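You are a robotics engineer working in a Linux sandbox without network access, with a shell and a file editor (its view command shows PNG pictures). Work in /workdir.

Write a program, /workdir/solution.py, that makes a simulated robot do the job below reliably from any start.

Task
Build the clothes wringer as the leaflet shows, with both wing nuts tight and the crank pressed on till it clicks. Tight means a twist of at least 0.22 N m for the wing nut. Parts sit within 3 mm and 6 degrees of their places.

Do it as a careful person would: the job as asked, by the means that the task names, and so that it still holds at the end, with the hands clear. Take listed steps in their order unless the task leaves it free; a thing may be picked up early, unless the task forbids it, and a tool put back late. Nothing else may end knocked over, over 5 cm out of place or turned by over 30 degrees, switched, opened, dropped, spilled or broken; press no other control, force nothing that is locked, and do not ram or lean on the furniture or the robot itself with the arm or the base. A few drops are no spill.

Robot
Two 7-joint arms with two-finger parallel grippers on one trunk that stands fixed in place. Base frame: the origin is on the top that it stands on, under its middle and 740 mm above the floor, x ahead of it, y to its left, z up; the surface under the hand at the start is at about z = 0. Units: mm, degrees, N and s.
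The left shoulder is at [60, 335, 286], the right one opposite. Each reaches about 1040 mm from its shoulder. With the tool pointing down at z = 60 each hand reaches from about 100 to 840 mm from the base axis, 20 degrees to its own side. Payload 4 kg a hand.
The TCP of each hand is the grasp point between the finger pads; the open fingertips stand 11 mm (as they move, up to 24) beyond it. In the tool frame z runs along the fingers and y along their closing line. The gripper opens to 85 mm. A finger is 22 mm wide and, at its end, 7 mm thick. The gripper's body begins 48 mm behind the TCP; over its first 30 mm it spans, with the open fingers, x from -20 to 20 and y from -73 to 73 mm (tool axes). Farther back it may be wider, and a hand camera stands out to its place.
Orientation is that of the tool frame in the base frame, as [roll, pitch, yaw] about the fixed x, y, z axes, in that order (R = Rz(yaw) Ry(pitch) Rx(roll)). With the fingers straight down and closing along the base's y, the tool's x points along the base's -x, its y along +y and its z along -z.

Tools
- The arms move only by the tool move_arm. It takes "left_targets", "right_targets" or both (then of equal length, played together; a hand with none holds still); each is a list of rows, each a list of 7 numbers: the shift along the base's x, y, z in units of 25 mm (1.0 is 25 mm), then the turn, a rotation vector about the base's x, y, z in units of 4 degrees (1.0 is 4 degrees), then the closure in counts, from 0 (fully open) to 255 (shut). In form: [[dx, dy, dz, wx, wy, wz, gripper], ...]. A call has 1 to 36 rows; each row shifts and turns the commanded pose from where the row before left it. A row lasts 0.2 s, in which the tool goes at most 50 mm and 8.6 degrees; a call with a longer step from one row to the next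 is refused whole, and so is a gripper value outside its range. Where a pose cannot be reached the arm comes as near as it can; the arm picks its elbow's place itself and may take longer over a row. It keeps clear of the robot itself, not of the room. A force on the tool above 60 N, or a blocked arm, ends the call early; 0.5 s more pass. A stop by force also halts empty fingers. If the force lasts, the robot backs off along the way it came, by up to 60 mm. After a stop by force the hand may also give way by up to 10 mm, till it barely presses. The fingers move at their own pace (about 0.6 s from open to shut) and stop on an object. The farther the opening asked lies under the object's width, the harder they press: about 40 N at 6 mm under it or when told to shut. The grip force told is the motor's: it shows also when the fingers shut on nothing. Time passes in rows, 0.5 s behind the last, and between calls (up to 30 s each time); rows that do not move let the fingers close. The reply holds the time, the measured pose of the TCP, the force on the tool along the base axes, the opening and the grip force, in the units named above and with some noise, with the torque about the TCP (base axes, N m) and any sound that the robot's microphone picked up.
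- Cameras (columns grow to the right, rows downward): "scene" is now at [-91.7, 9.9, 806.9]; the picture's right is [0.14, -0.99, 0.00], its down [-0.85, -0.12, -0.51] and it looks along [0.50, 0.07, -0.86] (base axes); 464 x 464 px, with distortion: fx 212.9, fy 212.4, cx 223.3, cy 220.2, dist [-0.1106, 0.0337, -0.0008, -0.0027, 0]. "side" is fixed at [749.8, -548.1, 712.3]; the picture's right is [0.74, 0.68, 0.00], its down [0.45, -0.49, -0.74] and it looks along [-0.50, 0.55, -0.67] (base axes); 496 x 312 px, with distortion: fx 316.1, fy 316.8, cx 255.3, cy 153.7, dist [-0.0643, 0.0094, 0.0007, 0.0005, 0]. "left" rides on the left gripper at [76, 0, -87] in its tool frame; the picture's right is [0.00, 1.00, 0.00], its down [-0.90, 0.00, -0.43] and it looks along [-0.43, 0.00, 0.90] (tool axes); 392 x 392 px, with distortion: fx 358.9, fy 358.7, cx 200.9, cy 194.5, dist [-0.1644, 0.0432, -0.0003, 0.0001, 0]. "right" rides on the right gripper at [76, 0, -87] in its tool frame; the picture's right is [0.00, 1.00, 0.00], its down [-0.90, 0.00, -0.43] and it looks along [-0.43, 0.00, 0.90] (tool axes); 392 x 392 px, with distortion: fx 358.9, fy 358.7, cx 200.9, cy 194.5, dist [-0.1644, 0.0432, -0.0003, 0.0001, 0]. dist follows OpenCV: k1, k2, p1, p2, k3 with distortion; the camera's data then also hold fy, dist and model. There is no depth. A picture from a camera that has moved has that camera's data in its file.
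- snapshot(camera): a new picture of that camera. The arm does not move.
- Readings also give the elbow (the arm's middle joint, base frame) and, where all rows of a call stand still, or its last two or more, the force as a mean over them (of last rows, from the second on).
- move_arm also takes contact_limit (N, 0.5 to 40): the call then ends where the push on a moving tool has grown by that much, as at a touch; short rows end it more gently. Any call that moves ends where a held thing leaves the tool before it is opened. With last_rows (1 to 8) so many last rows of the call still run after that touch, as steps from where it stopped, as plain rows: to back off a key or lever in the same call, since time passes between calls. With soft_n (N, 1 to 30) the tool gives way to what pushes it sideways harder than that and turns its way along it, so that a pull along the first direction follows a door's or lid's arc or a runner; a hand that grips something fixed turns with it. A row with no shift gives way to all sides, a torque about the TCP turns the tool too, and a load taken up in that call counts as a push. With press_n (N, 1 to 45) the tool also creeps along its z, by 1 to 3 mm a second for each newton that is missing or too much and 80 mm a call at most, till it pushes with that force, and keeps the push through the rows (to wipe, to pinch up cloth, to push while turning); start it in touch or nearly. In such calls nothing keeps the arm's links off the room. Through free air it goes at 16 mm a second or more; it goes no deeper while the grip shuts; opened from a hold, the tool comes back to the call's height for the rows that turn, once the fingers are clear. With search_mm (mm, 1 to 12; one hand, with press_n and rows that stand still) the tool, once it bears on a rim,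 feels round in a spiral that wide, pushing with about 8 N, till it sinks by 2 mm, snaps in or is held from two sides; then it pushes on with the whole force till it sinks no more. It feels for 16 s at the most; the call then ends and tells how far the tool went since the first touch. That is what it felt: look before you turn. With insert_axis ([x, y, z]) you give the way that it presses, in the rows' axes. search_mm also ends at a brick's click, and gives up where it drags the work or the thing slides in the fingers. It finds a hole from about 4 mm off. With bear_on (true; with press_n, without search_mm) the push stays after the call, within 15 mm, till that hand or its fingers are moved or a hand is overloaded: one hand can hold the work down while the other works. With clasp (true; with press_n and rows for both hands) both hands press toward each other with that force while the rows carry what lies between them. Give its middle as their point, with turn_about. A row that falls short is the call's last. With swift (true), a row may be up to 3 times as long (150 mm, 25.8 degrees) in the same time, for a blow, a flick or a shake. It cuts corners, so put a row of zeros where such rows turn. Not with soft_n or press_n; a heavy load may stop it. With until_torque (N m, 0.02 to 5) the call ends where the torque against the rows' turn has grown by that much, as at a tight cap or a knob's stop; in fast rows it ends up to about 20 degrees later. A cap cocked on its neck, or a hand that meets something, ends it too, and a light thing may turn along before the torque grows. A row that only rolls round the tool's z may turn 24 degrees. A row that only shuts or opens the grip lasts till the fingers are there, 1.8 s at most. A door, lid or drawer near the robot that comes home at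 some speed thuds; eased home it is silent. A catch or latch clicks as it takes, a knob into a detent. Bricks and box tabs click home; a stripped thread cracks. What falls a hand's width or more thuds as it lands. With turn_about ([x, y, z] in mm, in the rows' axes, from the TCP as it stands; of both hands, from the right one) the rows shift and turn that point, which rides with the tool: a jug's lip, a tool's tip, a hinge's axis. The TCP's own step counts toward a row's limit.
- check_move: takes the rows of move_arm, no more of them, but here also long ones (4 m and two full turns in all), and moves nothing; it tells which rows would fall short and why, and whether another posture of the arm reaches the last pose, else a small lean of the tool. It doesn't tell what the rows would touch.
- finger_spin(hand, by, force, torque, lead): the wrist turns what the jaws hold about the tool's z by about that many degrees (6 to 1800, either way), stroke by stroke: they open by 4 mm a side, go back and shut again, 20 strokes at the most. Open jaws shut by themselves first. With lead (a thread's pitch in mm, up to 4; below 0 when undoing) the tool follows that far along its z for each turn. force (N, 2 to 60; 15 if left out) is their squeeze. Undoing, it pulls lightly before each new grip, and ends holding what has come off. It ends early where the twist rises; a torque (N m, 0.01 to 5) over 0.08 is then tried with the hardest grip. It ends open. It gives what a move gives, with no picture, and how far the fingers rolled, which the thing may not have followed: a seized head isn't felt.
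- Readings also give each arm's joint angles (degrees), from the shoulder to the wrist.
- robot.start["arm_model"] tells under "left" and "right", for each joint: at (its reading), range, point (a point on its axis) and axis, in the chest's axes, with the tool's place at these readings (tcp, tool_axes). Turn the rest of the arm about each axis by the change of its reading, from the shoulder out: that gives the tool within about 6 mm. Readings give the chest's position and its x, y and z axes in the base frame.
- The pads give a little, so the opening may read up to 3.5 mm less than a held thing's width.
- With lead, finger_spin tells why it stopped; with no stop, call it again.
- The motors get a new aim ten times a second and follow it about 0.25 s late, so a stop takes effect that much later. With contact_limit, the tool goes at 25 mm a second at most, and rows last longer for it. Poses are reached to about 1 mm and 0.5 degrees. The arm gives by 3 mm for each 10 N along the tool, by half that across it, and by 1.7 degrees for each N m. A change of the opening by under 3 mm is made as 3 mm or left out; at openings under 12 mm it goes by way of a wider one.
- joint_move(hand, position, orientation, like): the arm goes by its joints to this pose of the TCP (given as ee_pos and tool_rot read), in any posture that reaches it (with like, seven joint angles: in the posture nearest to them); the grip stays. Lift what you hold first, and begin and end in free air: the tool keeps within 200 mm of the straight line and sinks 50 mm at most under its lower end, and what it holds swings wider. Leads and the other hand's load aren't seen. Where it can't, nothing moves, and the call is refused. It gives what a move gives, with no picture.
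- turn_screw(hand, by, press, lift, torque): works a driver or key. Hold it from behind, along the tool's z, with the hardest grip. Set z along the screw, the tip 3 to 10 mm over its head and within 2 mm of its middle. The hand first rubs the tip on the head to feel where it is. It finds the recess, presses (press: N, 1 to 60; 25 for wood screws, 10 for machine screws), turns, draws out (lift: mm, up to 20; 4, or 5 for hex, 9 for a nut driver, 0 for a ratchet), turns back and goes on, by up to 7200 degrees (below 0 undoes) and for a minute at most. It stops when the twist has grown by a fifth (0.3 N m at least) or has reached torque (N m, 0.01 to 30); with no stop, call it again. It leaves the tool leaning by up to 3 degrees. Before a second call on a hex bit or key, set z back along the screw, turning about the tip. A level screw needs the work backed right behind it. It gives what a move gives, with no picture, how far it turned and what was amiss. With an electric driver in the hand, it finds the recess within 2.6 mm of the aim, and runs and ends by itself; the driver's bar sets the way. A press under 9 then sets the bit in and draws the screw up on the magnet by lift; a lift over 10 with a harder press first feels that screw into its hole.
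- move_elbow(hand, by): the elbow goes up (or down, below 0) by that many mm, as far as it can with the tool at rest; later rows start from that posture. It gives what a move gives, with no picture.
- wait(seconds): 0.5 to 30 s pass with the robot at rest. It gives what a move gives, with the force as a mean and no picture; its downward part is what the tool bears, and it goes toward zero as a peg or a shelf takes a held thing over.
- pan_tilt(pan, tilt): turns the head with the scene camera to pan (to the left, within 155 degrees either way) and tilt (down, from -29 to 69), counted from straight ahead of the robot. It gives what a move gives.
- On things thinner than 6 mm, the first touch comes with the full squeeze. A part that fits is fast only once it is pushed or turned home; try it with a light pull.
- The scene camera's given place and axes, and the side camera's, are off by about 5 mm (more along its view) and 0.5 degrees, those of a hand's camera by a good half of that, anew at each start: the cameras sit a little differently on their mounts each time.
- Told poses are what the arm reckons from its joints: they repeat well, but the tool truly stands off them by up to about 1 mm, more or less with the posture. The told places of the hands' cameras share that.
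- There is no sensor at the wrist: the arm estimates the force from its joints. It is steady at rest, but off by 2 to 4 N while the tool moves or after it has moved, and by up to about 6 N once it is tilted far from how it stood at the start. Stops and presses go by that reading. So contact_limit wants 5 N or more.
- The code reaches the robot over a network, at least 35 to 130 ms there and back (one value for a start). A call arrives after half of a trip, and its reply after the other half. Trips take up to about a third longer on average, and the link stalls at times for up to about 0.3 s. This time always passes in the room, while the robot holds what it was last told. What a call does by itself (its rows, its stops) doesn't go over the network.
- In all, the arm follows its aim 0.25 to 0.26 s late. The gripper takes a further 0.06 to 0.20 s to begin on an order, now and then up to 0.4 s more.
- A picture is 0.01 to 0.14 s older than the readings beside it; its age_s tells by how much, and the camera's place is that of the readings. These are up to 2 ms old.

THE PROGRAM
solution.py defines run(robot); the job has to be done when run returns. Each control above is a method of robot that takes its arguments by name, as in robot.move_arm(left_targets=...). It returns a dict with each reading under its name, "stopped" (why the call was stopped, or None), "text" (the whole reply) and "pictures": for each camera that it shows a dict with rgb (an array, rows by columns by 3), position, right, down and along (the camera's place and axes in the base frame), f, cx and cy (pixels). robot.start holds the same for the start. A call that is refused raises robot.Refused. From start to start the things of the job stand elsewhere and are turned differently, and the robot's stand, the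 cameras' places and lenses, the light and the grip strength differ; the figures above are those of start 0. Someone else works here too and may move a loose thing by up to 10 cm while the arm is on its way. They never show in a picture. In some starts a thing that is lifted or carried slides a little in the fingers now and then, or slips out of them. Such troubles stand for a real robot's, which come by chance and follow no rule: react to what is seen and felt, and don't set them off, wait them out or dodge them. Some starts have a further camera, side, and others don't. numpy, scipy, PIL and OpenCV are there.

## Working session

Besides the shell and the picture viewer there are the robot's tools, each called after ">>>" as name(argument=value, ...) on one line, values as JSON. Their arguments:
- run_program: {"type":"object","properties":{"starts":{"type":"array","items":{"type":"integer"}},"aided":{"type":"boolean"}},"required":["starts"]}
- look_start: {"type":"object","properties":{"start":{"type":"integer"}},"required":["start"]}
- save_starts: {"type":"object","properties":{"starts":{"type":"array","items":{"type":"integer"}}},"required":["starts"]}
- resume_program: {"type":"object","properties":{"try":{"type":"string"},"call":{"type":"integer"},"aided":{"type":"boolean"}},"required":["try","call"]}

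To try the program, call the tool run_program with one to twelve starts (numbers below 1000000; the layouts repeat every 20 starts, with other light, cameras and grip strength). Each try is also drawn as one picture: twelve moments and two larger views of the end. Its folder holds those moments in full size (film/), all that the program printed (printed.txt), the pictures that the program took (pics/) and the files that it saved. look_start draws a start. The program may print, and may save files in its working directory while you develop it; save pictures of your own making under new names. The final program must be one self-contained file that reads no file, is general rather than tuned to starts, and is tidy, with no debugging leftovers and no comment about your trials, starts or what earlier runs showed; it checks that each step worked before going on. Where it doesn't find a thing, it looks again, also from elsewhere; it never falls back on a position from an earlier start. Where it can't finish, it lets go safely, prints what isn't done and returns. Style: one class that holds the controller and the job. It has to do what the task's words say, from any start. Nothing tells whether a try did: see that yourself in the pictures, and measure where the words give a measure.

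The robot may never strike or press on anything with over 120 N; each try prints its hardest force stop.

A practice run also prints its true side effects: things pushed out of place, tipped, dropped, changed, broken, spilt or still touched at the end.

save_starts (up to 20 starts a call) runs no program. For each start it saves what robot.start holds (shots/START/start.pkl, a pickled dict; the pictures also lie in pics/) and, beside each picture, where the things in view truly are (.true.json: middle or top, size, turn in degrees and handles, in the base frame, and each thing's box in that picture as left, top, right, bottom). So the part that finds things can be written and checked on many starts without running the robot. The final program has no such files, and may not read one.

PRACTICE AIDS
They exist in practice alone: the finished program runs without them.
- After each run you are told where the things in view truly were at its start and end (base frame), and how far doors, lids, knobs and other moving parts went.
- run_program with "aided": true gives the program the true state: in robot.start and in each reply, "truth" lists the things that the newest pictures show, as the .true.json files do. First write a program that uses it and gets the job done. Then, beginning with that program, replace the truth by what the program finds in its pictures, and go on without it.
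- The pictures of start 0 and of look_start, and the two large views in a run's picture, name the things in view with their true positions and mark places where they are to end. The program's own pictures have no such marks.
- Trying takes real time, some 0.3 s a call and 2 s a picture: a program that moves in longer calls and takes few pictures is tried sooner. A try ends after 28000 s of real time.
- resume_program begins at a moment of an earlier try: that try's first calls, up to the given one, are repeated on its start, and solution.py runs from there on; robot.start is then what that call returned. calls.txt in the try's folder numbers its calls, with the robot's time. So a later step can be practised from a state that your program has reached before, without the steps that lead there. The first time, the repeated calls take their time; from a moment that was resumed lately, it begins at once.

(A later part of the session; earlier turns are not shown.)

```bash
cd /workdir && sed -n 431,860p src/4_ctl.py
```

```text
    def choose_crank_end(self):
        """Turns the frame's coordinates so that x points to the end at which the crank is easier to press on."""
        missing = {step.name for step in STEPS} - set(self.berths)
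        require(not missing, "not to be seen: " + ", ".join(sorted(missing)))
        loose, costs = self.loose, []
        self.loose = [thing for thing in loose if thing.part is CRANK]
        self.built = [(step.part, step.seat) for step in STEPS[:-1]]
        ends = [self.frames, {hand: frame @ HALF_TURN for hand, frame in self.frames.items()}]
        for self.frames in ends:
            plan = self.plan_step(STEPS[-1], self.loose)
            costs.append(plan.cost if plan else np.inf)
        self.frames, self.loose, self.built = ends[np.argmin(costs)], loose, []

    # ------------------------------------------------------------ taking and putting

    def see_loose(self, thing, views, **options):
        """Renews the pose of a loose part that the fingers are about to take."""
        others = self.assembly() + [(t.part, t.pose) for t in self.loose if t is not thing]
        before = thing.pose  #DEV
        fits = relocate(views, thing, others, **options)
        log('near', thing.pose[:3, 3] - before[:3, 3], thing.pose[:3, 3], np.degrees(np.arcsin(thing.pose[2, :3].clip(-1, 1))), round(fits, 2), truly(self, thing.name, thing.pose))  #DEV
        overlay(views[-1], [(thing.part, thing.pose)], f'o{self.robot.n:03d}_near')  #DEV
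        if fits < 0.33:
            self.forget(thing)
            raise RuntimeError("it is no longer where it was")

    def approach(self, thing, hold):
        """Brings the open fingers just above the part, which is looked at from two places on the way."""
        def merit(pose):
            sight = apply(inv(pose @ self.mount[self.hand]), thing.middle)
            return (min(self.room(pose, self.reading("opening"), thing), 12) - 12 * (strain(self.hand, pose) > 1)
                    - 8 * (max(abs(sight[:2])) > 0.4 * sight[2]))

        tool = settled(thing) @ hold.tool
        above, axes = backed(tool, 55 + 0.6 * thing.part.radius), level(tool)[:3, :2]
        asides = [(-45, 0), (-30, 0), (-15, 0), (0, 0), (30, 35), (30, -35), (30, 0), (55, 0)]
        if min(self.room(backed(tool, up), 85, thing) for up in (55, 100, 150)) < 8:
            self.grip(hold.width + 11)
        self.travel(max((shift(*axes @ aside) @ above for aside in asides), key=merit))
        first = self.look()
        self.see_loose(thing, [first])
        self.move(backed(settled(thing) @ hold.tool, 55))
        self.grip(hold.width + 11)
        self.move(backed(settled(thing) @ hold.tool, 30))
        sight = (first.camera - thing.pose)[:3, 3]
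        self.see_loose(thing, [first, self.look()], moves=[sight * z / sight[2] for z in (0, -4, 4)], sink=3)

    def take(self, plan):
        """Grips the part as planned, and notes how it sits in the hand before it is lifted."""
        self.use(plan.hand)
        thing, hold, part = plan.thing, plan.hold, plan.thing.part
        self.shunned.append(thing.pose @ hold.tool)
        self.approach(thing, hold)
        goal = settled(thing) @ hold.tool
        self.move(goal, 2.5, contact_limit=8)
        require(norm((self.tool() - goal)[:3, 3]) < 4, "the fingers met something")
        self.grip(hold.width - hold.squeeze)
        narrower = hold.width - self.reading("opening")
        require(self.gripping() and -4 < narrower < max(hold.squeeze - 4, 4), "the fingers missed it")
        self.forget(thing)
        view, tilt = self.look(), tilt_slack(thing)
        others = self.assembly() + [(t.part, t.pose) for t in self.loose]
        pads = shift(*apply(goal, tip_reach(hold.width) * Z))
        poses = [refine([view], part, pads @ turn(Z, angle) @ inv(pads) @ thing.pose, [2, 2, 0.05, tilt, tilt, 3],
                        others, (10, 8, 6, 4, 3, 2, 2)) for angle in (range(-60, 61, 8) if narrower > 4 else [0])]
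        pose = max(poses, key=lambda pose: agreement(view, part, pose, others))
        held = inv(view.tool) @ pose
        self.load = SimpleNamespace(name=thing.name, part=part, held=held, seen=in_hand(view, part, held))
        log('held', six_of(held @ hold.tool), 'seen', six_of(self.load.seen @ hold.tool), round(agreement(view, part, pose, others), 2), round(agreement(view, part, view.tool @ self.load.seen), 2), truly(self, thing.name, pose))  #DEV
        overlay(view, [(part, pose)], f'o{self.robot.n:03d}_held')  #DEV
        self.rise(self.aim[2, 3] + 24, 6)
        self.rise(self.aim[2, 3] + 30, 15)

    def watch_load(self):
        """A picture, after which the held part's pose takes in any sliding."""
        load, view, others = self.load, self.look(), self.assembly()
        seen = in_hand(view, load.part, load.seen, others)
        slid = norm(apply(seen, load.part.corners) - apply(load.seen, load.part.corners)).mean()
        before, after = (agreement(view, load.part, view.tool @ held, others) for held in (load.seen, seen))
        if slid > 1.2 and after > before + 0.13:
            load.held, load.seen = seen @ inv(load.seen) @ load.held, seen
        log('watch', 'SLID' * (load.seen is seen), round(slid, 2), round(before, 2), round(after, 2), truly(self, None, view.tool @ load.held))  #DEV
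        view.blockers.append((load.part, view.tool @ load.seen))
        return view

    def let_go(self, wider=11):
        """Opens the fingers a little, draws back any finger that is under the part, rises and opens them fully."""
        underneath, self.load = self.load and abs(self.aim[2, 1]) > 0.55, None
        self.grip(self.reading("opening") + wider)
        if underneath:
            self.move(shift(z=3) @ self.aim, 1.5)
            self.move(shift(*-20 * self.aim[:2, 2], 1) @ self.aim, 2)
        self.move(shift(z=25) @ self.aim if underneath else backed(self.aim, 25), 5)
        self.rise(260)
        self.grip(85)

    def hand_over(self):
        """Passes the held part to the other hand in the air; if that gets no grip on it, the first hand keeps it."""
        load, self.load = self.load, None
        plan, self.load = self.plan_passing(load), load
        if not plan:
            return
        self.travel(plan.thing.pose @ inv(load.held))
        self.watch_load()
        pose, hold, self.load = self.tool() @ load.held, plan.hold, None
        self.switch()
        with suppress(RuntimeError, self.robot.Refused):
            self.grip(hold.width + 14)
            self.travel(pose @ hold.tool @ shift(z=-100))
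            if self.move(pose @ hold.tool, 4, contact_limit=8):
                self.grip(hold.width - hold.squeeze)
        log('PASS', self.gripping(), self.reading("opening"), six_of(inv(pose @ hold.tool) @ self.tool()), self.reading("contact_force"))  #DEV
        if self.gripping() and abs(self.reading("opening") - hold.width) < 4:
            load.held = load.seen = inv(self.tool()) @ pose
            self.switch()
        self.grip(self.reading("opening") + 14)
        self.move(self.aim @ shift(z=-70), 5)
        self.grip(85)
        self.use(OTHER[self.hand])
        self.load = load

    def put_aside(self):
        """Lowers the held part onto an open place, as near upright as the hold allows, and lets go."""
        load, frame = self.load, self.frames[self.hand]

        def tool(place, lift=0):
            return shift(z=lift) @ frame @ place @ inv(load.held)

        def crowding(option):
            return 3 * np.exp(-self.room(tool(option[1], 8), self.reading("opening") + 11) / 2)

        places = self.open_places(load.name)
        require(places, "there is no room to put it down")
        _, (_, place) = cheapest(places, lambda option: option[0] + effort(self.hand, tool(option[1])), crowding)
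        log('aside', six_of(frame @ place), lean_of(tool(place)))  #DEV
        self.travel(tool(place, 30))
        self.watch_load()
        self.move(tool(place, 8), 4, contact_limit=8)
        self.move(tool(place, -4), 1, contact_limit=6)
        self.let_go()
        self.laid.append(shift(*-place[:3, 3]) @ place)
        return self.note(make_thing(load.name, frame @ place))

    def aim_at(self, step, views):
        """The frame's pose, as the pictures show it around the step's seat."""
        others = self.assembly()[1:]
        frame = refine(views, FRAME, self.frames[self.hand], [0.8, 0.8, 0.5, 0.03, 0.03, 0.15], others, FINE)
        log('frame', six_of(inv(self.frames[self.hand]) @ frame), [round(agreement(v, FRAME, frame, others), 2) for v in views])  #DEV
        require(agreement(views[0], FRAME, frame, others) > 0.3, "the frame has moved")
        if step.guide:
            shape, place = step.guide
            poses = [refine(views, shape, frame @ shift(x, y) @ place, [0.8, 0.8, 0.3, 0.01, 0.01, 0.01], (), FINE)
                     for x, y in product((0, -2.5, 2.5), repeat=2)]
            frame = max(poses, key=lambda pose: agreement(views[-1], shape, pose)) @ inv(place)
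            log('guide', six_of(inv(self.frames[self.hand]) @ frame))  #DEV
        overlay(views[-1], [views[-1].blockers[-1], (step.guide[0], frame @ step.guide[1]) if step.guide else (FRAME, frame)], f'o{self.robot.n:03d}_aim', others * (not step.guide))  #DEV
        return frame

    def insert(self, step, plan):
        """Brings the held part to its seat; where it meets an edge, draws back and tries a little to one side."""
        frame = self.frames[self.hand]
        across = np.array([1.6 * Z, Y] if step.axis is X else [X, Y])

        def goal(distance, poke=(0, 0)):
            return frame @ shift(*(distance * step.axis + poke @ across)) @ plan.place @ inv(self.load.held)

        def still_to_go():
            return (inv(frame) @ self.tool() @ self.load.held - plan.place)[:3, 3] @ step.axis

        distance = step.catch + 10
        start = goal(distance)
        lookout = min((shift(*side * frame[:2, 1], max(z - start[2, 3], 0)) @ start
                       for z in (TRAVEL, 250, 210) for side in (70, -70)),
                      key=lambda pose: strain(self.hand, pose) + 3 * (self.room(pose, 85) < 20) - pose[2, 3] / 80)
        self.travel(lookout)
        first = self.watch_load()
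        frame = self.aim_at(step, [first])
        self.move(shift(z=(lookout - start)[2, 3]) @ goal(distance))
        if not self.move(goal(distance), 5, contact_limit=9):
            require(step.axis is Z, "something is in the way")
            distance = still_to_go() + 10
            self.move(goal(distance), 2)
        deepest, pokes, self.clicked = np.inf, [np.zeros(2)], False
        while pokes:
            poke = pokes.pop(0)
            frame = self.aim_at(step, [first, self.watch_load()])
            self.move(goal(distance - 4, poke), 2)
            self.move(goal(plan.lift or -3, poke), 1.3, contact_limit=9)
            left = still_to_go()
            log('POKE', step.name, poke, round(left - plan.lift, 2))  #DEV
            if left < plan.lift + min(step.catch / 2, 5.5) or self.clicked and step.part is CRANK:
                return
            if left < deepest - 4:
                deepest, pokes = left, list(poke + POKES)
            distance = max(deepest + 10, left + 6)
            self.move(goal(distance, poke), 2)
        self.move(goal(max(distance, step.catch + 7)), 3)
        raise RuntimeError("it does not go in")

    def see_at_seat(self, step, views):
        """The part's pose if the pictures show it at or near its seat, and how far from the seat that is."""
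        frame, others = self.frames[self.hand], self.assembly()
        if len(views) > 1:
            frame = refine(views, FRAME, frame, [0.8, 0.8, 0.5, 0.03, 0.03, 0.15], others[1:], FINE)
            self.note_frame(frame)
        seats = np.array([frame @ step.seat @ way for way in step.ways])
        pose = best_pose(views, step.part, seats, step.play, others)
        shown, off = evidence(views, step.part, pose, others)[:2], norm((pose - seats)[:, :3, 3]).min()
        log('SEATED', step.name, len(views), all(shown > step.proof), round(off, 1), six_of(inv(frame @ step.seat) @ pose), shown, truly(self, step.name, pose))  #DEV
        overlays(views, step.name, pose, 'seated', (frame @ step.seat)[:3, 3])  #DEV
        return (pose if all(shown > step.proof) else None), off

    def see_seated(self, step, trouble):
        """The pose of a fitted part, from where the hand is."""
        pose, off = self.see_at_seat(step, [self.look()])
        require(pose is not None and off < 5, trouble)
        return pose

    def seated(self, step):
        """Whether the part is seen in its seat; one that is only near it counts as loose."""
        pose, off = self.see_at_seat(step, self.observe(step.part, self.frames[self.hand] @ step.seat))
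        if pose is None:
            return False
        thing = self.note(make_thing(step.name, pose, odd=True))
        if off < (2.4 if step.play is LENGTHWISE else 4):
            self.forget(thing)
            return True
        return False

    # ------------------------------------------------------------ the wing nuts and the crank

    def twist(self):
        """The torque against turning clockwise, as the resting arm reads it."""
        self.follow([self.aim] * 2)
        return self.reading("torque")[2]

    def roll(self, angle, pace, **options):
        """Turns the tool clockwise about the vertical."""
        angles = np.linspace(0, angle, 1 + int(np.ceil(abs(angle) / pace)))[1:]
        return self.follow([about(self.aim, np.array([0, 0, 0, 0, 0, -a])) for a in angles], **options)

    def spare_roll(self):
        """How far the wrist can comfortably go on turning clockwise."""
        return 90 + wrap(yaw_of(self.aim) - easy_yaw(self.hand, self.aim))

    def wind(self, push):
        """Turns the nut between the pads till the wrist ends, or its wings push the pads apart with that force."""
        for _ in range(8):
            if self.spare_roll() < 5:
                break
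            free = self.roll(self.spare_roll(), 10, until_torque=0.35)
            for count in range(16):
                if self.reading("grip_force") > push and not self.state["stopped"]:
                    return True
                if self.reading("grip_force") < 3 and (free or count > 2):
                    break
                self.roll(3, 1.5)
        return False

    def tighten(self, step):
        """Screws the nut down by half turns, with the fingers as a fork round its body, till it is well tight."""
        stud = apply(self.frames[self.hand], step.seat[:3, 3])
        easy = easy_yaw(self.hand, tool_at(stud, 0))
        self.travel(tool_at(stud + 70 * Z, easy))
        nut = self.see_seated(step, "it is not on its stud")
        goal = tool_at([*nut[:2, 3], NUT_SEAT + 5 + tip_reach(NUT_FORK)],
                       easy + 10 + wrap(heading(nut[:3, 0]) - easy - 10, 180))
        self.grip(52)
        self.move(shift(z=35) @ goal)
        self.move(goal, 2.5, contact_limit=9)
        require(norm((self.tool() - goal)[:3, 3]) < 3, "the fingers met something")
        push = 14
        for _ in range(20):
            self.grip(NUT_FORK)
            require(self.reading("opening") < NUT_FORK + 5, "the fingers are on its wings")
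            if self.wind(push):
                loaded = self.twist()
                self.grip(52)
                log('TWIST', push, loaded, self.twist())  #DEV
                if loaded - self.twist() > 0.33:
                    return self.let_go()
                push = min(push + 3, 22)
            else:
                self.grip(52)
            self.roll(-190 if self.spare_roll() < 30 else -10, 12)
        raise RuntimeError("it does not get tight")

    def press_crank(self, step):
        """Pushes the held crank along the roller, ever harder, till it clicks; takes it off again if it does not."""
        frame, start = self.frames[self.hand], self.aim
        out, ahead = frame[:3, 0], 0

        def frame_slid():
            return -(inv(frame @ step.seat) @ self.tool() @ self.load.held)[0, 3] - ROLLER_PLAY

        while not self.clicked and ahead < 40 and self.reading("contact_force") @ out < 50 and frame_slid() < 6:
            ahead += 3
            if not self.follow([shift(*(back - ahead) * out) @ start for back in (2, 1, 0, 0, 0)]):
                break
            self.aim = shift(*-ahead * out) @ start
        self.note_frame(frame @ shift(-max(frame_slid(), 0)))
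        self.move(shift(*3 * out) @ self.tool() if self.clicked else shift(*30 * out) @ start, 2)
        require(self.clicked, "it does not click")
        self.load = None
        self.grip(self.reading("opening") + 6)
        self.move(self.aim @ shift(z=-15), 3)
        self.let_go(0)

    def hang_crank(self, step):
        """Leads the crank by its handle till it hangs down and the roller is back in the middle.
        For the last few degrees the hand stands at the middle, and the fingers bring the handle there as they shut.
        It may roll back, so each pass aims a little farther beyond."""
        def holding(seat, out=0, rolled=0):
            handle = apply(seat @ shift(out) @ turn(X, rolled), HANDLE)
            return shift(*handle - seat[:3, 3]) @ seat @ HANDLE_HOLD.tool

        self.use(min(SIDE, key=lambda hand: effort(hand, holding(self.frames[hand] @ step.seat))
                     + 0.2 * (hand != self.hand)))
        for beyond in range(5):
            crank, off = self.see_at_seat(step, self.observe(CRANK, self.frames[self.hand] @ step.seat))
            require(crank is not None and off < 15, "it is not on the roller")
            seat = self.frames[self.hand] @ step.seat
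            out, aside, _, rolled = six_of(inv(seat) @ crank)[:4]
            if abs(rolled) < min(4 + self.attempt, 6) and abs(out) < 1.8:
                return
            far, last = abs(rolled) > 18, -np.clip(rolled / 2, -beyond, beyond)
            angles = np.linspace(rolled if far else last, last, 2 + int(abs(rolled) / 10))
            way = [holding(seat @ shift(0, aside), -out / 4 if i else out, angle) for i, angle in enumerate(angles)]
            log('HANG', out, rolled, angles[-1])  #DEV
            self.grip(HANDLE_HOLD.width + 11 + 1.7 * abs(rolled - angles[0]))
            self.travel(backed(way[0], 25))
            require(self.move(way[0], 2.5, contact_limit=9), "the fingers met something")
            self.grip(HANDLE_HOLD.width - (2 if far else HANDLE_HOLD.squeeze))
            self.drag(way[1:] + 2 * way[-1:])
            self.let_go()
        raise RuntimeError("it does not turn down")

    # ------------------------------------------------------------ the job

    def prepare(self):
        if not self.attempt:
            self.use("left")
            self.look_round()
        self.choose_crank_end()

    def fetch(self, step):
        """Takes the step's part in a hold that it can be fitted with, laying it out afresh where it lies awkwardly.
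        Of two, one that is already on the frame goes first."""
        things = [thing for thing in self.loose if thing.name == step.name]
        things = [thing for thing in things if self.on_frame(thing.middle)] or things
        require(things, "it is not to be seen")
        plan = self.plan_step(step, things) if len(things) > 1 else None
        thing = plan.thing if plan else things[0]
        for _ in range(4):
            thing = self.inspect(thing)
            plan = self.plan_step(step, [thing])
            if plan:
                self.take(plan)
                return plan
            plan = self.plan_laying_out(thing) or self.doubt(thing, "no hand can get at it")
            self.take(plan)
            if step.part.radius > 60 and plan.place[2, 2] < 0.4:
                self.hand_over()
            thing = self.put_aside()
        raise RuntimeError("it does not lie so that it can be fitted")

    def fit_part(self, step):
        if self.attempt and self.seated(step):
            return
        self.insert(step, self.fetch(step))
        if step.part is CRANK:
            return self.press_crank(step)
        self.let_go()
        require(self.seated(step), "it does not sit in its place")

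    def recover(self):
        """Puts down what the hand holds, and brings the hand up clear."""
        if self.load and self.gripping():
            self.put_aside()
        else:
            self.let_go()

    def persist(self, name, action, *arguments):
        """Does something; where that fails, looks round and has another go, with the same hand to begin."""
        for self.attempt in range(15):
            try:
                if self.attempt:
                    hand = self.hand
                    self.recover()
                    self.look_round()
                    self.use(hand)
                return action(*arguments)
            except (RuntimeError, ValueError, cv2.error, self.robot.Refused) as trouble:
                print(f"{name}: {trouble}")
                log('TROUBLE', name, trouble, '' if isinstance(trouble, RuntimeError) else __import__('traceback').format_exc())  #DEV
        raise RuntimeError(name)

    def do_step(self, step):
        self.persist(step.name, self.fit_part, step)
        if step.part is NUT:
            keep(self, 'nut on')  #DEV
            self.persist(step.name, self.tighten, step)
        if step.part is CRANK:
            self.persist(step.name, self.hang_crank, step)
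        self.built.append((step.part, step.seat))
        self.loose = [thing for thing in self.loose if any(thing.part is later.part for later in self.todo[1:])]
        self.shunned, self.blanks, self.laid = [], [], []

    def build(self):
        try:
            if not self.frames:  #DEV0
                self.persist("looking round", self.prepare)
            while self.todo:
                keep(self, self.todo[0].name)  #DEV
                self.do_step(self.todo[0])
                self.todo.pop(0)
            print("The wringer is built.")
        except RuntimeError:
            print("Not done:", ", ".join(step.name for step in self.todo))
            for way_out in (self.recover, self.let_go):
                with suppress(RuntimeError, self.robot.Refused):
                    way_out()
        with suppress(RuntimeError, self.robot.Refused):
            self.park()


def run(robot):
    return dev_run(robot)  #DEV
    Wringer(robot).build()
```

```bash
cd /workdir && cat src/2_parts.py
```

```text
# ---------------------------------------------------------------- the wringer's parts and the hand

HALF_TURN = turn(Z, 180)
DOWN = np.diag([-1.0, 1.0, -1.0, 1.0])
SIDE, OTHER = {"left": 1, "right": -1}, {"left": "right", "right": "left"}
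TRAVEL = 290.0
MEETING = (420, 0, 430)  # where one hand passes a part to the other
UPRIGHT, STUD_Y, FRAME_TOP, STUD_TOP = 95.0, 18.0, 165.8, 202.0
FLOORS = (3.0, 35.0, 70.0, 110.0, 146.0, 182.0)  # heights at which loose parts are looked for
LEVELS = np.array([0.0, 4.0, 11.5, 16.8, 182.0])  # table, tray, the frame's foot, drip pan, top bar
OUTLINE_POINTS = 233
ASKEW = 3.0  # the cost of putting a part down in a way that leaves it to be turned over


def frame_solids():
    cheek = slab(0, (88.4, 101.6), [(6.85, 11.5), (37.3, 11.5), (27.9, FRAME_TOP), (9.45, FRAME_TOP), (6.85, 160.8)])
    sill = box((88.4, 101.6), (-6.85, 6.85), (11.5, 44))
    stud = lathe(2, [(FRAME_TOP, 3.8), (STUD_TOP, 3.8)], (UPRIGHT, STUD_Y, 0))
    return [box((-122, 122), (-55, 55), (2, 11.5))] + mirrored([cheek, cheek * [1, -1, 1], sill, stud], [-1, -1, 1])


def pan_solids():
    walls = [slab(axis, (-half, half),
                  [(inner, 0), (inner + 0.5, 0), (inner + 2.3, 3.5), (inner + 2.3, 22), (inner, 22)])
             for axis, half, inner in ((0, 70, 27), (1, 24.3, 72.8))]
    return [box((-72.8, 72.8), (-27, 27), (0, 2))] + mirrored(walls, [-1, -1, 1])


def block_solids(half):
    flange = box((8.15, 12.6), (-12.8, 12.8), (-half, half))
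    return [box((-8.15, 8.15), (-6, 6), (-half, half))] + mirrored([flange], [-1, 1, 1])


ROLLER = [lathe(0, [(-79.7, 18.5), (-78.2, 20), (78.2, 20), (79.7, 18.5)], sides=32)]
COLLAR = lathe(0, [(122.3, 9), (127.5, 9)])


def shaft(end):
    return lathe(0, [(-110, 5), (end, 5)])


def spring_solids():
    def leaf(a, b, half):
        return slab(1, (-half, half), [a, b, (b[0], b[1] + 3.5), (a[0], a[1] + 3.5)])
    arm = [leaf((18, 13.6), (50.5, 8.4), 13), leaf((50.5, 8.4), (84.8, 0.5), 13), leaf((84.8, 0), (106, 0), 5.6)]
    return [leaf((-18, 13.6), (18, 13.6), 13)] + mirrored(arm, [-1, 1, 1])


def bar_solids():
    hole_rims = lathe(2, [(-0.3, 4.65), (16.3, 4.65)], (UPRIGHT, STUD_Y, 0), 16)
    return [box((-110, 110), (-29, 29), (0, 16))] + mirrored([hole_rims], [-1, -1, 1])


def nut_solids():
    wing = slab(1, (-1.8, 1.8), [(7.2, 2.6), (11.5, 2.6), (19.5, 12.2), (19.9, 21.1), (12.9, 22.7), (7.2, 12)])
    bore_rim = lathe(2, [(11, 4.3), (12.3, 4.3)], sides=12)
    return [lathe(2, [(0, 9), (12, 9)]), bore_rim] + mirrored([wing], [-1, 1, 1])


def crank_solids():
    handle = lathe(0, [(25, 6.9), (32.3, 10.2), (63.8, 12.3), (70, 7.9)], (0, 0, -47.9))
    return [lathe(0, [(0, 11.85), (25, 11.85)]), box((16.2, 25), (-6.1, 6.1), (-54.2, -9)), handle]


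def tip_reach(opening):
    """How far the fingertips stand beyond the TCP."""
    return np.sqrt(57.15 ** 2 - (opening / 2 - 5.2) ** 2) - 32.4


def pad_solids(opening):
    tip = tip_reach(opening)
    outline = [(-10.9, tip - 37.3), (10.9, tip - 37.3), (10.9, tip - 3.3), (8.1, tip), (-8.1, tip), (-10.9, tip - 3.3)]
    return mirrored([slab(1, (opening / 2, opening / 2 + 6.6), outline)], [1, -1, 1])


def finger_solids(opening):
    tip, inner = tip_reach(opening), opening / 2
    links = np.vstack([box((-13.5, 13.5), (inner, inner + 14), [tip - 37]),
                       box((-20, 20), (inner, max(inner + 31, 62)), [-48])])
    return mirrored([box((-11, 11), (inner, inner + 7.5), (tip - 37, tip)), links], [1, -1, 1])


@cache
def hand_shape(opening):
    tip, inner = tip_reach(opening), opening / 2
    knuckle = np.array([min(63 + inner / 4, 68), -67 - inner / 2])
    links = slab(0, (-13.5, 13.5), [(inner, tip - 37), (inner + 14, tip - 37), (inner + 31.5, tip - 46), knuckle,
                                    knuckle - (4, 7), (inner, -60)])
    return make_shape(mirrored([finger_solids(opening)[0], links], [1, -1, 1]) + [
        box((-20, 20), (-42, 42), (-95, -42)), lathe(2, [(-90, 38), (-170, 46), (-350, 50)], sides=12),
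        box((-53, -30), (-25, 25), (-118, -78)), box((58, 102), (-25, 25), (-115, -80)),
        box((0, 84), (-45, 45), (-160, -110))], 6)


@cache
def finger_shape(opening):
    """The fingers with a margin, as they hide things from the hand's camera."""
    return make_shape([solid + np.sign(solid - solid.mean(0)) * [1, 0.5, 1] for solid in finger_solids(opening)], 50)


def gap(a, pose_a, b, pose_b):
    """About how far apart two shapes are, up to 30; negative where they overlap."""
    between = inv(pose_a) @ pose_b
    nearest = 30.0
    for shape, points in ((a, apply(between, b.point)), (b, apply(inv(between), a.point))):
        points = points[np.all((points > shape.corners.min(0) - 30) & (points < shape.corners.max(0) + 30), axis=1)]
        if len(points):
            nearest = min(nearest, -depth_in(shape.planes, points).max())
    return nearest


def grounded(shape, pose):
    """The pose raised or lowered till the shape touches the level z = 0."""
    return shift(z=-apply(pose, shape.corners)[:, 2].min()) @ pose


def make_rest(shape, body, up):
    """A way to lie on a level top, with points on and around the body for matching its outline."""
    pose = grounded(shape, turn(Rotation.align_vectors([Z], [up])[0].as_rotvec(degrees=True)))
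    corners = apply(pose, np.vstack(body))
    low, high = corners.min(0), corners.max(0)
    margin = 4 + 0.04 * norm(high - low)
    lattice = np.arange(OUTLINE_POINTS)[:, None] * [1, 144, 0] / OUTLINE_POINTS % 1
    spots = (low - margin + lattice * (high - low + 2 * margin)) * [1, 1, 0]
    columns = spots[:, None] + np.arange(high[2], 0, -1.0)[:, None] * Z
    filled = depth_in(shape.planes[:len(body)], apply(inv(pose), columns)) > -0.3
    points, on = columns[np.arange(OUTLINE_POINTS), filled.argmax(1)], filled.any(1)
    points[~on, 2] = np.median(points[on, 2])
    return SimpleNamespace(pose=pose, points=points, on=on, radius=norm((high - low)[:2]) / 2,
                           middle=points[on].mean(0))


def make_part(body, colours, ups=(Z,), trim=(), **edges):
    """A shape with the tints of its body (see tint), points inside the body, and the directions that can point up
    when it lies loose, the usual one first."""
    part = make_shape([*body, *trim], **edges)
    part.colours = np.array(colours)
    part.rests = [make_rest(part, body, up) for up in ups]
    part.radius = part.rests[0].radius
    points = np.random.default_rng(0).uniform(np.vstack(body).min(0), np.vstack(body).max(0), (4000, 3))
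    part.core = points[depth_in(part.planes[:len(body)], points) > 0.4][:200]
    return part


WOOD = np.array([(0.0, 0.0, 0.1), (0.05, -0.08, -0.4)])
PAPER = [(-0.14, 0.2, 0.25), (-0.14, 0.2, -0.2)]
GLARE = (-0.23, 0.29, 0.8)
GREEN = [(-0.42, 0.12, -0.25), (-0.27, 0.08, -0.5)]
BRASS = [(0.08, -0.47, -0.1), (0.0, -0.35, 0.45), (-0.17, -0.12, 0.75), (-0.21, 0.22, 0.8)]
PARTS = {
    "frame": make_part(frame_solids(), GREEN),
    "drip pan": make_part(pan_solids(), [(-0.18, 0.25, 0.0), (-0.18, 0.27, 0.55), GLARE], (Z, -Z, Y), rounded=Z),
    "bearing block": make_part(block_solids(11), BRASS, (Z, X, Y), spacing=1.5),
    "crank roller": make_part(ROLLER, [(-0.14, 0.13, 0.5), GLARE], trim=[shaft(146), COLLAR]),
    "top roller": make_part(ROLLER, [(0.42, 0.07, -0.3), (0.25, 0.1, 0.0)], trim=[shaft(110)]),
    "pressure block": make_part(block_solids(14), [(0.11, 0.07, -0.6), (0.05, 0.15, -0.25)], (Z, X, Y), spacing=1.5),
    "leaf spring": make_part(spring_solids(), [(-0.25, 0.38, -0.45), (-0.22, 0.33, 0.1)], (Z, -Z, Y)),
    "top bar": make_part(bar_solids(), [(0.16, -0.13, -0.05), (0.1, 0.03, 0.25), (-0.05, 0.16, 0.4), GLARE],
                         (Z, -Z, Y)),
    "wing nut": make_part(nut_solids(), BRASS, (Z, (0.32, 0.95, 0), (-0.32, 0.95, 0), (0, 0.85, -0.53)), spacing=1.5),
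    "crank": make_part(crank_solids()[:2], GREEN, [(0.09, side, 0.055) for side in (1, -1)], crank_solids()[2:],
                       spacing=1.5),
}
FRAME, NUT, CRANK = PARTS["frame"], PARTS["wing nut"], PARTS["crank"]
STUD = make_shape([lathe(2, [(0, 3.8), (20, 3.8)])], 1.0)
SPIGOT = make_shape([COLLAR, lathe(0, [(127.5, 6), (144.8, 6), (146, 4.9)])], 1.0)
LEAFLET = make_shape([slab(1, (-215, 215), [(-5, 0), (192, 0), (134, 268)])], 10)
ROBOT = [(make_shape([box((-30, 45), (-30, 30), (0, 800))], 10), shift()),
         *[(make_shape([lathe(2, [(0, 48), (300, 48)], sides=12)], 10), shift(60, y)) for y in (335, -335)],
         (make_shape([box((-300, 900), (-900, 900), (-100, 0))], 200), shift())]


# ---------------------------------------------------------------- the steps of the leaflet

def make_holds(width, yaws, depth, offsets=(0,), leans=(10, 20, 0, -10, -20), lying=shift(), cost=0.0):
    """Tool poses in a part's own frame, with the fingertips at a depth and at an offset toward the camera.
    A positive lean makes the camera look more steeply down. The first offset and lean are the best."""
    return [SimpleNamespace(
        tool=lying @ turn(Z, yaw) @ shift(-offset, 0, depth) @ DOWN @ turn(Y, lean) @ shift(z=-tip_reach(width)),
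        width=width, squeeze=8, cost=cost + abs(offset - offsets[0]) / 150 + abs(lean - leans[0]) / 100)
        for yaw, offset, lean in product(yaws, offsets, leans)]


def make_pinches(width, at, across=Y, offsets=(0,), cost=0.0):
    """Holds from all round, with the fingertips at a point and closing along a direction."""
    lying = shift(*at) @ turn(Rotation.align_vectors([across], [Y])[0].as_rotvec(degrees=True))
    return [hold for lean in range(-180, 180, 15)
            for hold in make_holds(width, ENDS, 0, offsets, [lean], lying, cost)]


def block_pinches(half):
    return [hold for width, across in ((26, X), (26, Y), (2 * half, Z))
            for hold in make_pinches(width, (0, 0, 0), across)]


def make_lies(name, rolls=(), pitches=(), upright=1):
    """Poses in which a part can be let go on a level top, each with a cost: upright, tilted so little that it
    settles upright, or, as the last choice, in another way that it can rest."""
    part = PARTS[name]
    tilts = [turn(axis, sign * angle) for axis, angles in ((X, rolls), (Y, pitches))
             for angle in angles for sign in (1, -1)]
    return ([(0.0 if i < upright else ASKEW, rest.pose) for i, rest in enumerate(part.rests)]
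            + [(1.3 - tilt[2, 2], grounded(part, tilt)) for tilt in tilts])


def make_step(name, seat, holds, catch, turns=(shift(), HALF_TURN), lifts=(0,), axis=Z, guide=None,
              ways=(shift(),), play=(1.5, 1.5, 1.5, 1, 1, 1), proof=(0.5, 0.3)):
    """A part and its seat in the frame. It goes in along the axis with one of the turns, and the fit gets close at
    the distance catch. lifts are heights from which it may slide home by itself; guide is a (shape, place in the
    frame) to aim by. Once in, it is looked for at each of the ways from its seat, give or take the play;
    proof is the least share of its edges and of its colour that has to show."""
    return SimpleNamespace(name=name, part=PARTS[name], seat=seat, holds=holds, catch=catch, turns=turns,
                           lifts=lifts, axis=axis, guide=guide, ways=ways, play=play, proof=proof)


ENDS, SIDES = (0, 180), (90, 270)
AXLE = shift(z=72.7)
ROLLER_PLAY = 4.0
LENGTHWISE = (5, 1.5, 1.5, 1, 1, 1)
NUT_SEAT, NUT_THREAD, NUT_FORK = 182.0, 8.0, 22.0
ROLLER_HOLDS = make_holds(40, ENDS, -9, (20, 12, 4, -4, -12, -20, -28))
NUT_HOLDS = make_holds(40, SIDES, 5, leans=(0, 10, -10, 20, -20))
CRANK_HOLDS = [make_holds(9, [180 + 90 * side], -5, leans=[0], cost=tip / 70,
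                          lying=shift(20.6, 0, -24.6) @ turn(X, side * (90 - tip)))[0]
               for side in (1, -1) for tip in (0, 4, 7)]
CRANK_ROLLS = (46, 56)  # the clamped roller tends to rest every 22.5 degrees, so the first lets the crank hang straight
HANDLE, HANDLE_HOLD = (56, 0, -47.9), make_holds(24, [180], -5, leans=[0])[0]
ROLLED_HOLDS = [hold for roll, depth in product(range(-45, 46, 15), (-9, -3))
                for hold in make_holds(40, ENDS, depth, (0, 20, -20, 40, -40), (0, 20, -20), lying=turn(X, roll))]
FACE_HOLDS = [hold for depth, aside, lean in ((3.5, 0, 0), (5.3, 5.5, 18), (5.3, -5.5, -18)) for up in (90, -90)
              for hold in make_holds(12, ENDS, depth, [aside], [lean], lying=shift(z=6) @ turn(X, up))]
HANDLING = {  # for a part that lies awkwardly: the holds to take it by, and the ways to put it down
    "drip pan": (make_pinches(58, (0, 0, 11), Y, (0, 30, -30, 58, -58))
                 + [hold for y in (16, -16) for hold in make_pinches(22, (0, y, 11), Z, (0, 40, -40))],
                 make_lies("drip pan", (25, 45, 60))),
    "bearing block": (block_pinches(11), make_lies("bearing block", [20], [20]) + [(0.0, shift(z=11) @ turn(X, 180))]),
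    "crank roller": (ROLLED_HOLDS, make_lies("crank roller", (15, 30, 45))),
    "top roller": (ROLLED_HOLDS, make_lies("top roller", (15, 30, 45))),
    "pressure block": (block_pinches(14),
                       make_lies("pressure block", [20], [20]) + [(0.0, shift(z=14) @ turn(X, 180))]),
    "leaf spring": ([hold for z in (5, 12.5) for hold in make_pinches(26, (0, 0, z), Y, (0, 30, -30, 60, -60))]
                    + make_pinches(4, (0, 0, 15.3), Z), make_lies("leaf spring", (20, 40))),
    "top bar": (make_pinches(58, (0, 0, 8), Y, (0, 40, -40, 90, -90))
                + [hold for y in (12, -12) for hold in make_pinches(16, (0, y, 8), Z, (0, 40, -40))],
                make_lies("top bar", (25, 45, 60))),
    "wing nut": (FACE_HOLDS + make_pinches(18, (0, 0, 5), cost=1) + make_pinches(40, (0, 0, 12), X, cost=2),
                 make_lies("wing nut", [37])),
    "crank": ([hold for roll in range(-60, 61, 30) for hold in make_pinches(24, (12, 0, 0), turn(X, roll)[:3, 2])]
              + make_pinches(22, (45, 0, -47.9), Z), make_lies("crank", upright=2)),
}
STEPS = [
    make_step("drip pan", shift(z=15), make_holds(58, ENDS, 10, range(12, -33, -4)), 5, play=LENGTHWISE),
    *[make_step("bearing block", shift(x, 0, 56), make_holds(26, SIDES, 2, (0, 4, -4)), 121, lifts=range(24, 90, 4))
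      for x in (UPRIGHT, -UPRIGHT)],
    make_step("crank roller", AXLE, ROLLER_HOLDS, 17, [shift()], play=LENGTHWISE),
    make_step("top roller", shift(z=112.3), ROLLER_HOLDS, 59, play=LENGTHWISE),
    *[make_step("pressure block", shift(x, 0, 131.5), make_holds(26, SIDES, 5, (0, 4, -4)), 49)
      for x in (UPRIGHT, -UPRIGHT)],
    make_step("leaf spring", shift(z=145.5), make_holds(26, ENDS, 5, (10, 0, -10)), 21, play=LENGTHWISE),
    make_step("top bar", shift(z=166), make_holds(58, ENDS, 5, (15, 5), (20, 10, 0, -10)), 36),
    *[make_step("wing nut", shift(*stud, NUT_SEAT + NUT_THREAD), NUT_HOLDS, 12, [turn(Z, a) for a in range(0, 360, 20)],
                guide=(STUD, shift(*stud, NUT_SEAT)), play=(0.5, 0.5, 2, 0.3, 0.3, 8),
                ways=[shift(z=z) @ turn(Z, a) for z in (-1, -6) for a in range(0, 180, 20)])
      for stud in ((UPRIGHT, STUD_Y), (-UPRIGHT, -STUD_Y))],
    make_step("crank", AXLE @ shift(128.2), CRANK_HOLDS, 18,
              [turn(X, side * roll) for roll in CRANK_ROLLS for side in (1, -1)], axis=X,
              guide=(SPIGOT, AXLE), play=(2.5, 1.5, 0.3, 6, 6, 0.5), proof=(0.56, 0.05),
              ways=[turn(X, a) for a in range(-96, 97, 8)]),
]
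POKES = [(0, 0), (1, 0), (-1, 0), (0, 1), (0, -1), (2, 0), (-2, 0), (1.2, 1.2), (-1.2, -1.2), (1.2, -1.2),
         (-1.2, 1.2), (0, 2), (0, -2), (3, 0), (-3, 0)]


@cache
def firm_holds(name):
    """Those of a part's HANDLING holds in which both pads bear on it and the rest of the hand is clear of it."""
    def firm(hold):
        x, y, z = apply(inv(hold.tool), PARTS[name].point).T
        between = y[(abs(x) < 10) & (abs(z - tip_reach(hold.width) + 18) < 15)]
        return (len(between) and min(between.max(), -between.min()) > hold.width / 2 - 2.5
                and gap(hand_shape(hold.width + 11), hold.tool, PARTS[name], shift()) > 2.5)

    return list(filter(firm, HANDLING[name][0]))


def rough_holds(thing):
    """Holds from any direction on a part that is hemmed in; it turns between the pads as they shut."""
    part, holds = thing.part, []
    points, core = apply(thing.pose, part.point), apply(thing.pose, part.core)
    spots = [core[abs(part.core[:, 0] - x) < 20].mean(0) for x in ((0, 35, -35, 65, -65) if part.radius > 60 else [0])]
    for spot, yaw, lean, roll in product(spots, range(0, 360, 20), (0, 30, -30), (0, 15, -15)):
        tip = shift(*spot - 3 * Z) @ turn(Z, yaw) @ DOWN @ turn(Y, lean) @ turn(X, roll)
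        x, y, _ = apply(inv(tip), points).T
        y = y[abs(x) < 12]
        width = round(np.ptp(y))
        if width < 73:
            tool = tip @ shift(0, y.min() + width / 2, -tip_reach(0.75 * width))
            lowest = apply(tool, box((-9, 9), (-width / 2 - 7, width / 2 + 7), [tip_reach(0.75 * width)]))[:, 2].min()
            tool = shift(z=max(points[:, 2].min() + 1.5 - lowest, 0)) @ tool
            x, _, z = apply(inv(tool), core).T
            share = np.mean(z[abs(x) < 12] < tip_reach(width))
            if share > 0.25:
                holds.append(SimpleNamespace(tool=inv(thing.pose) @ tool, width=width, squeeze=width,
                                             cost=1 - share + width / 40 + norm(spot - thing.middle) / 60))
    return holds


# ---------------------------------------------------------------- the arms' reach

def swung(arm, angles):
    """How the joints have moved the tool since the readings of the arm's model, in the chest's axes."""
    pose = np.eye(4)
    for point, axis, angle in zip(np.array(arm["point"]), arm["axis"], angles - np.array(arm["at"])):
        pose = pose @ shift(*point) @ turn(axis, angle) @ shift(*-point)
    return pose


def lean_of(pose):
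    """Rotation vector that leans a tool from pointing straight down to this pose."""
    axis = np.cross(-Z, pose[:3, 2])
    return axis / max(norm(axis), 1e-9) * np.degrees(np.arctan2(norm(axis), -pose[2, 2]))


def yaw_of(pose):
    return heading((turn(-lean_of(pose)) @ pose @ DOWN)[:3, 0])


def tool_at(point, yaw, lean=(0, 0, 0)):
    return shift(*point) @ turn(lean) @ turn(Z, yaw) @ DOWN


def overhead(point, yaw):
    """The tool pose at which the hand's camera is at the point and looks straight down."""
    return tool_at(point, yaw) @ turn(Y, 25) @ shift(-76, 0, 87)


def wrist_from_shoulder(hand, pose):
    return apply(pose, [0, 0, -310]) - [60, 332 * SIDE[hand], 286]


def easy_yaw(hand, pose):
    """The yaw at which the last joint is near the middle of its range."""
    return heading(wrist_from_shoulder(hand, pose)) + 175 * SIDE[hand]


def strain(hand, pose):
    """How awkward a pose is for the arm: about 1 where a joint reaches its end or the arm nears the robot."""
    wrist = wrist_from_shoulder(hand, pose)
    span = norm(wrist)
    if not 250 < span < 705:
        return 10.0
    out = np.r_[wrist[:2], 0] / norm(wrist[:2])
    pitch = np.arcsin(wrist[2] / span) - np.arccos((span ** 2 + 314 ** 2 - 421 ** 2) / (2 * span * 314))
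    bend = np.degrees(np.arccos(np.clip((np.cos(pitch) * out + np.sin(pitch) * Z) @ pose[:3, 2], -1, 1)))
    roll = abs(wrap(yaw_of(pose) - easy_yaw(hand, pose)))
    shoulder = np.array([60, 332 * SIDE[hand]])
    to_mast = norm(shoulder + np.clip(-shoulder @ out[:2], 0, norm(wrist[:2])) * out[:2])
    to_body = max(min(to_mast, norm(wrist[:2] + [0, 2 * shoulder[1]]) - 35), 75)
    return (roll / 200) ** 6 + (bend / 115) ** 16 + (235 / span) ** 10 + (span / 720) ** 12 + (95 / to_body) ** 10


def effort(hand, pose):
    """How awkward it is to come down to a pose, and to work at its lean."""
    if pose[2, 2] > -0.3:
        return 10.0
    raised = shift(z=max(TRAVEL - pose[2, 3], 0)) @ pose
    return strain(hand, pose) + 0.15 * min(strain(hand, raised), 3) + 0.6 * (1 + pose[2, 2])


def backed(tool, distance):
    """The tool moved up, as far as that slides its pads along what is between them."""
    way = Z - tool[2, 1] * tool[:3, 1]
    return shift(*distance * way / norm(way)) @ tool
```

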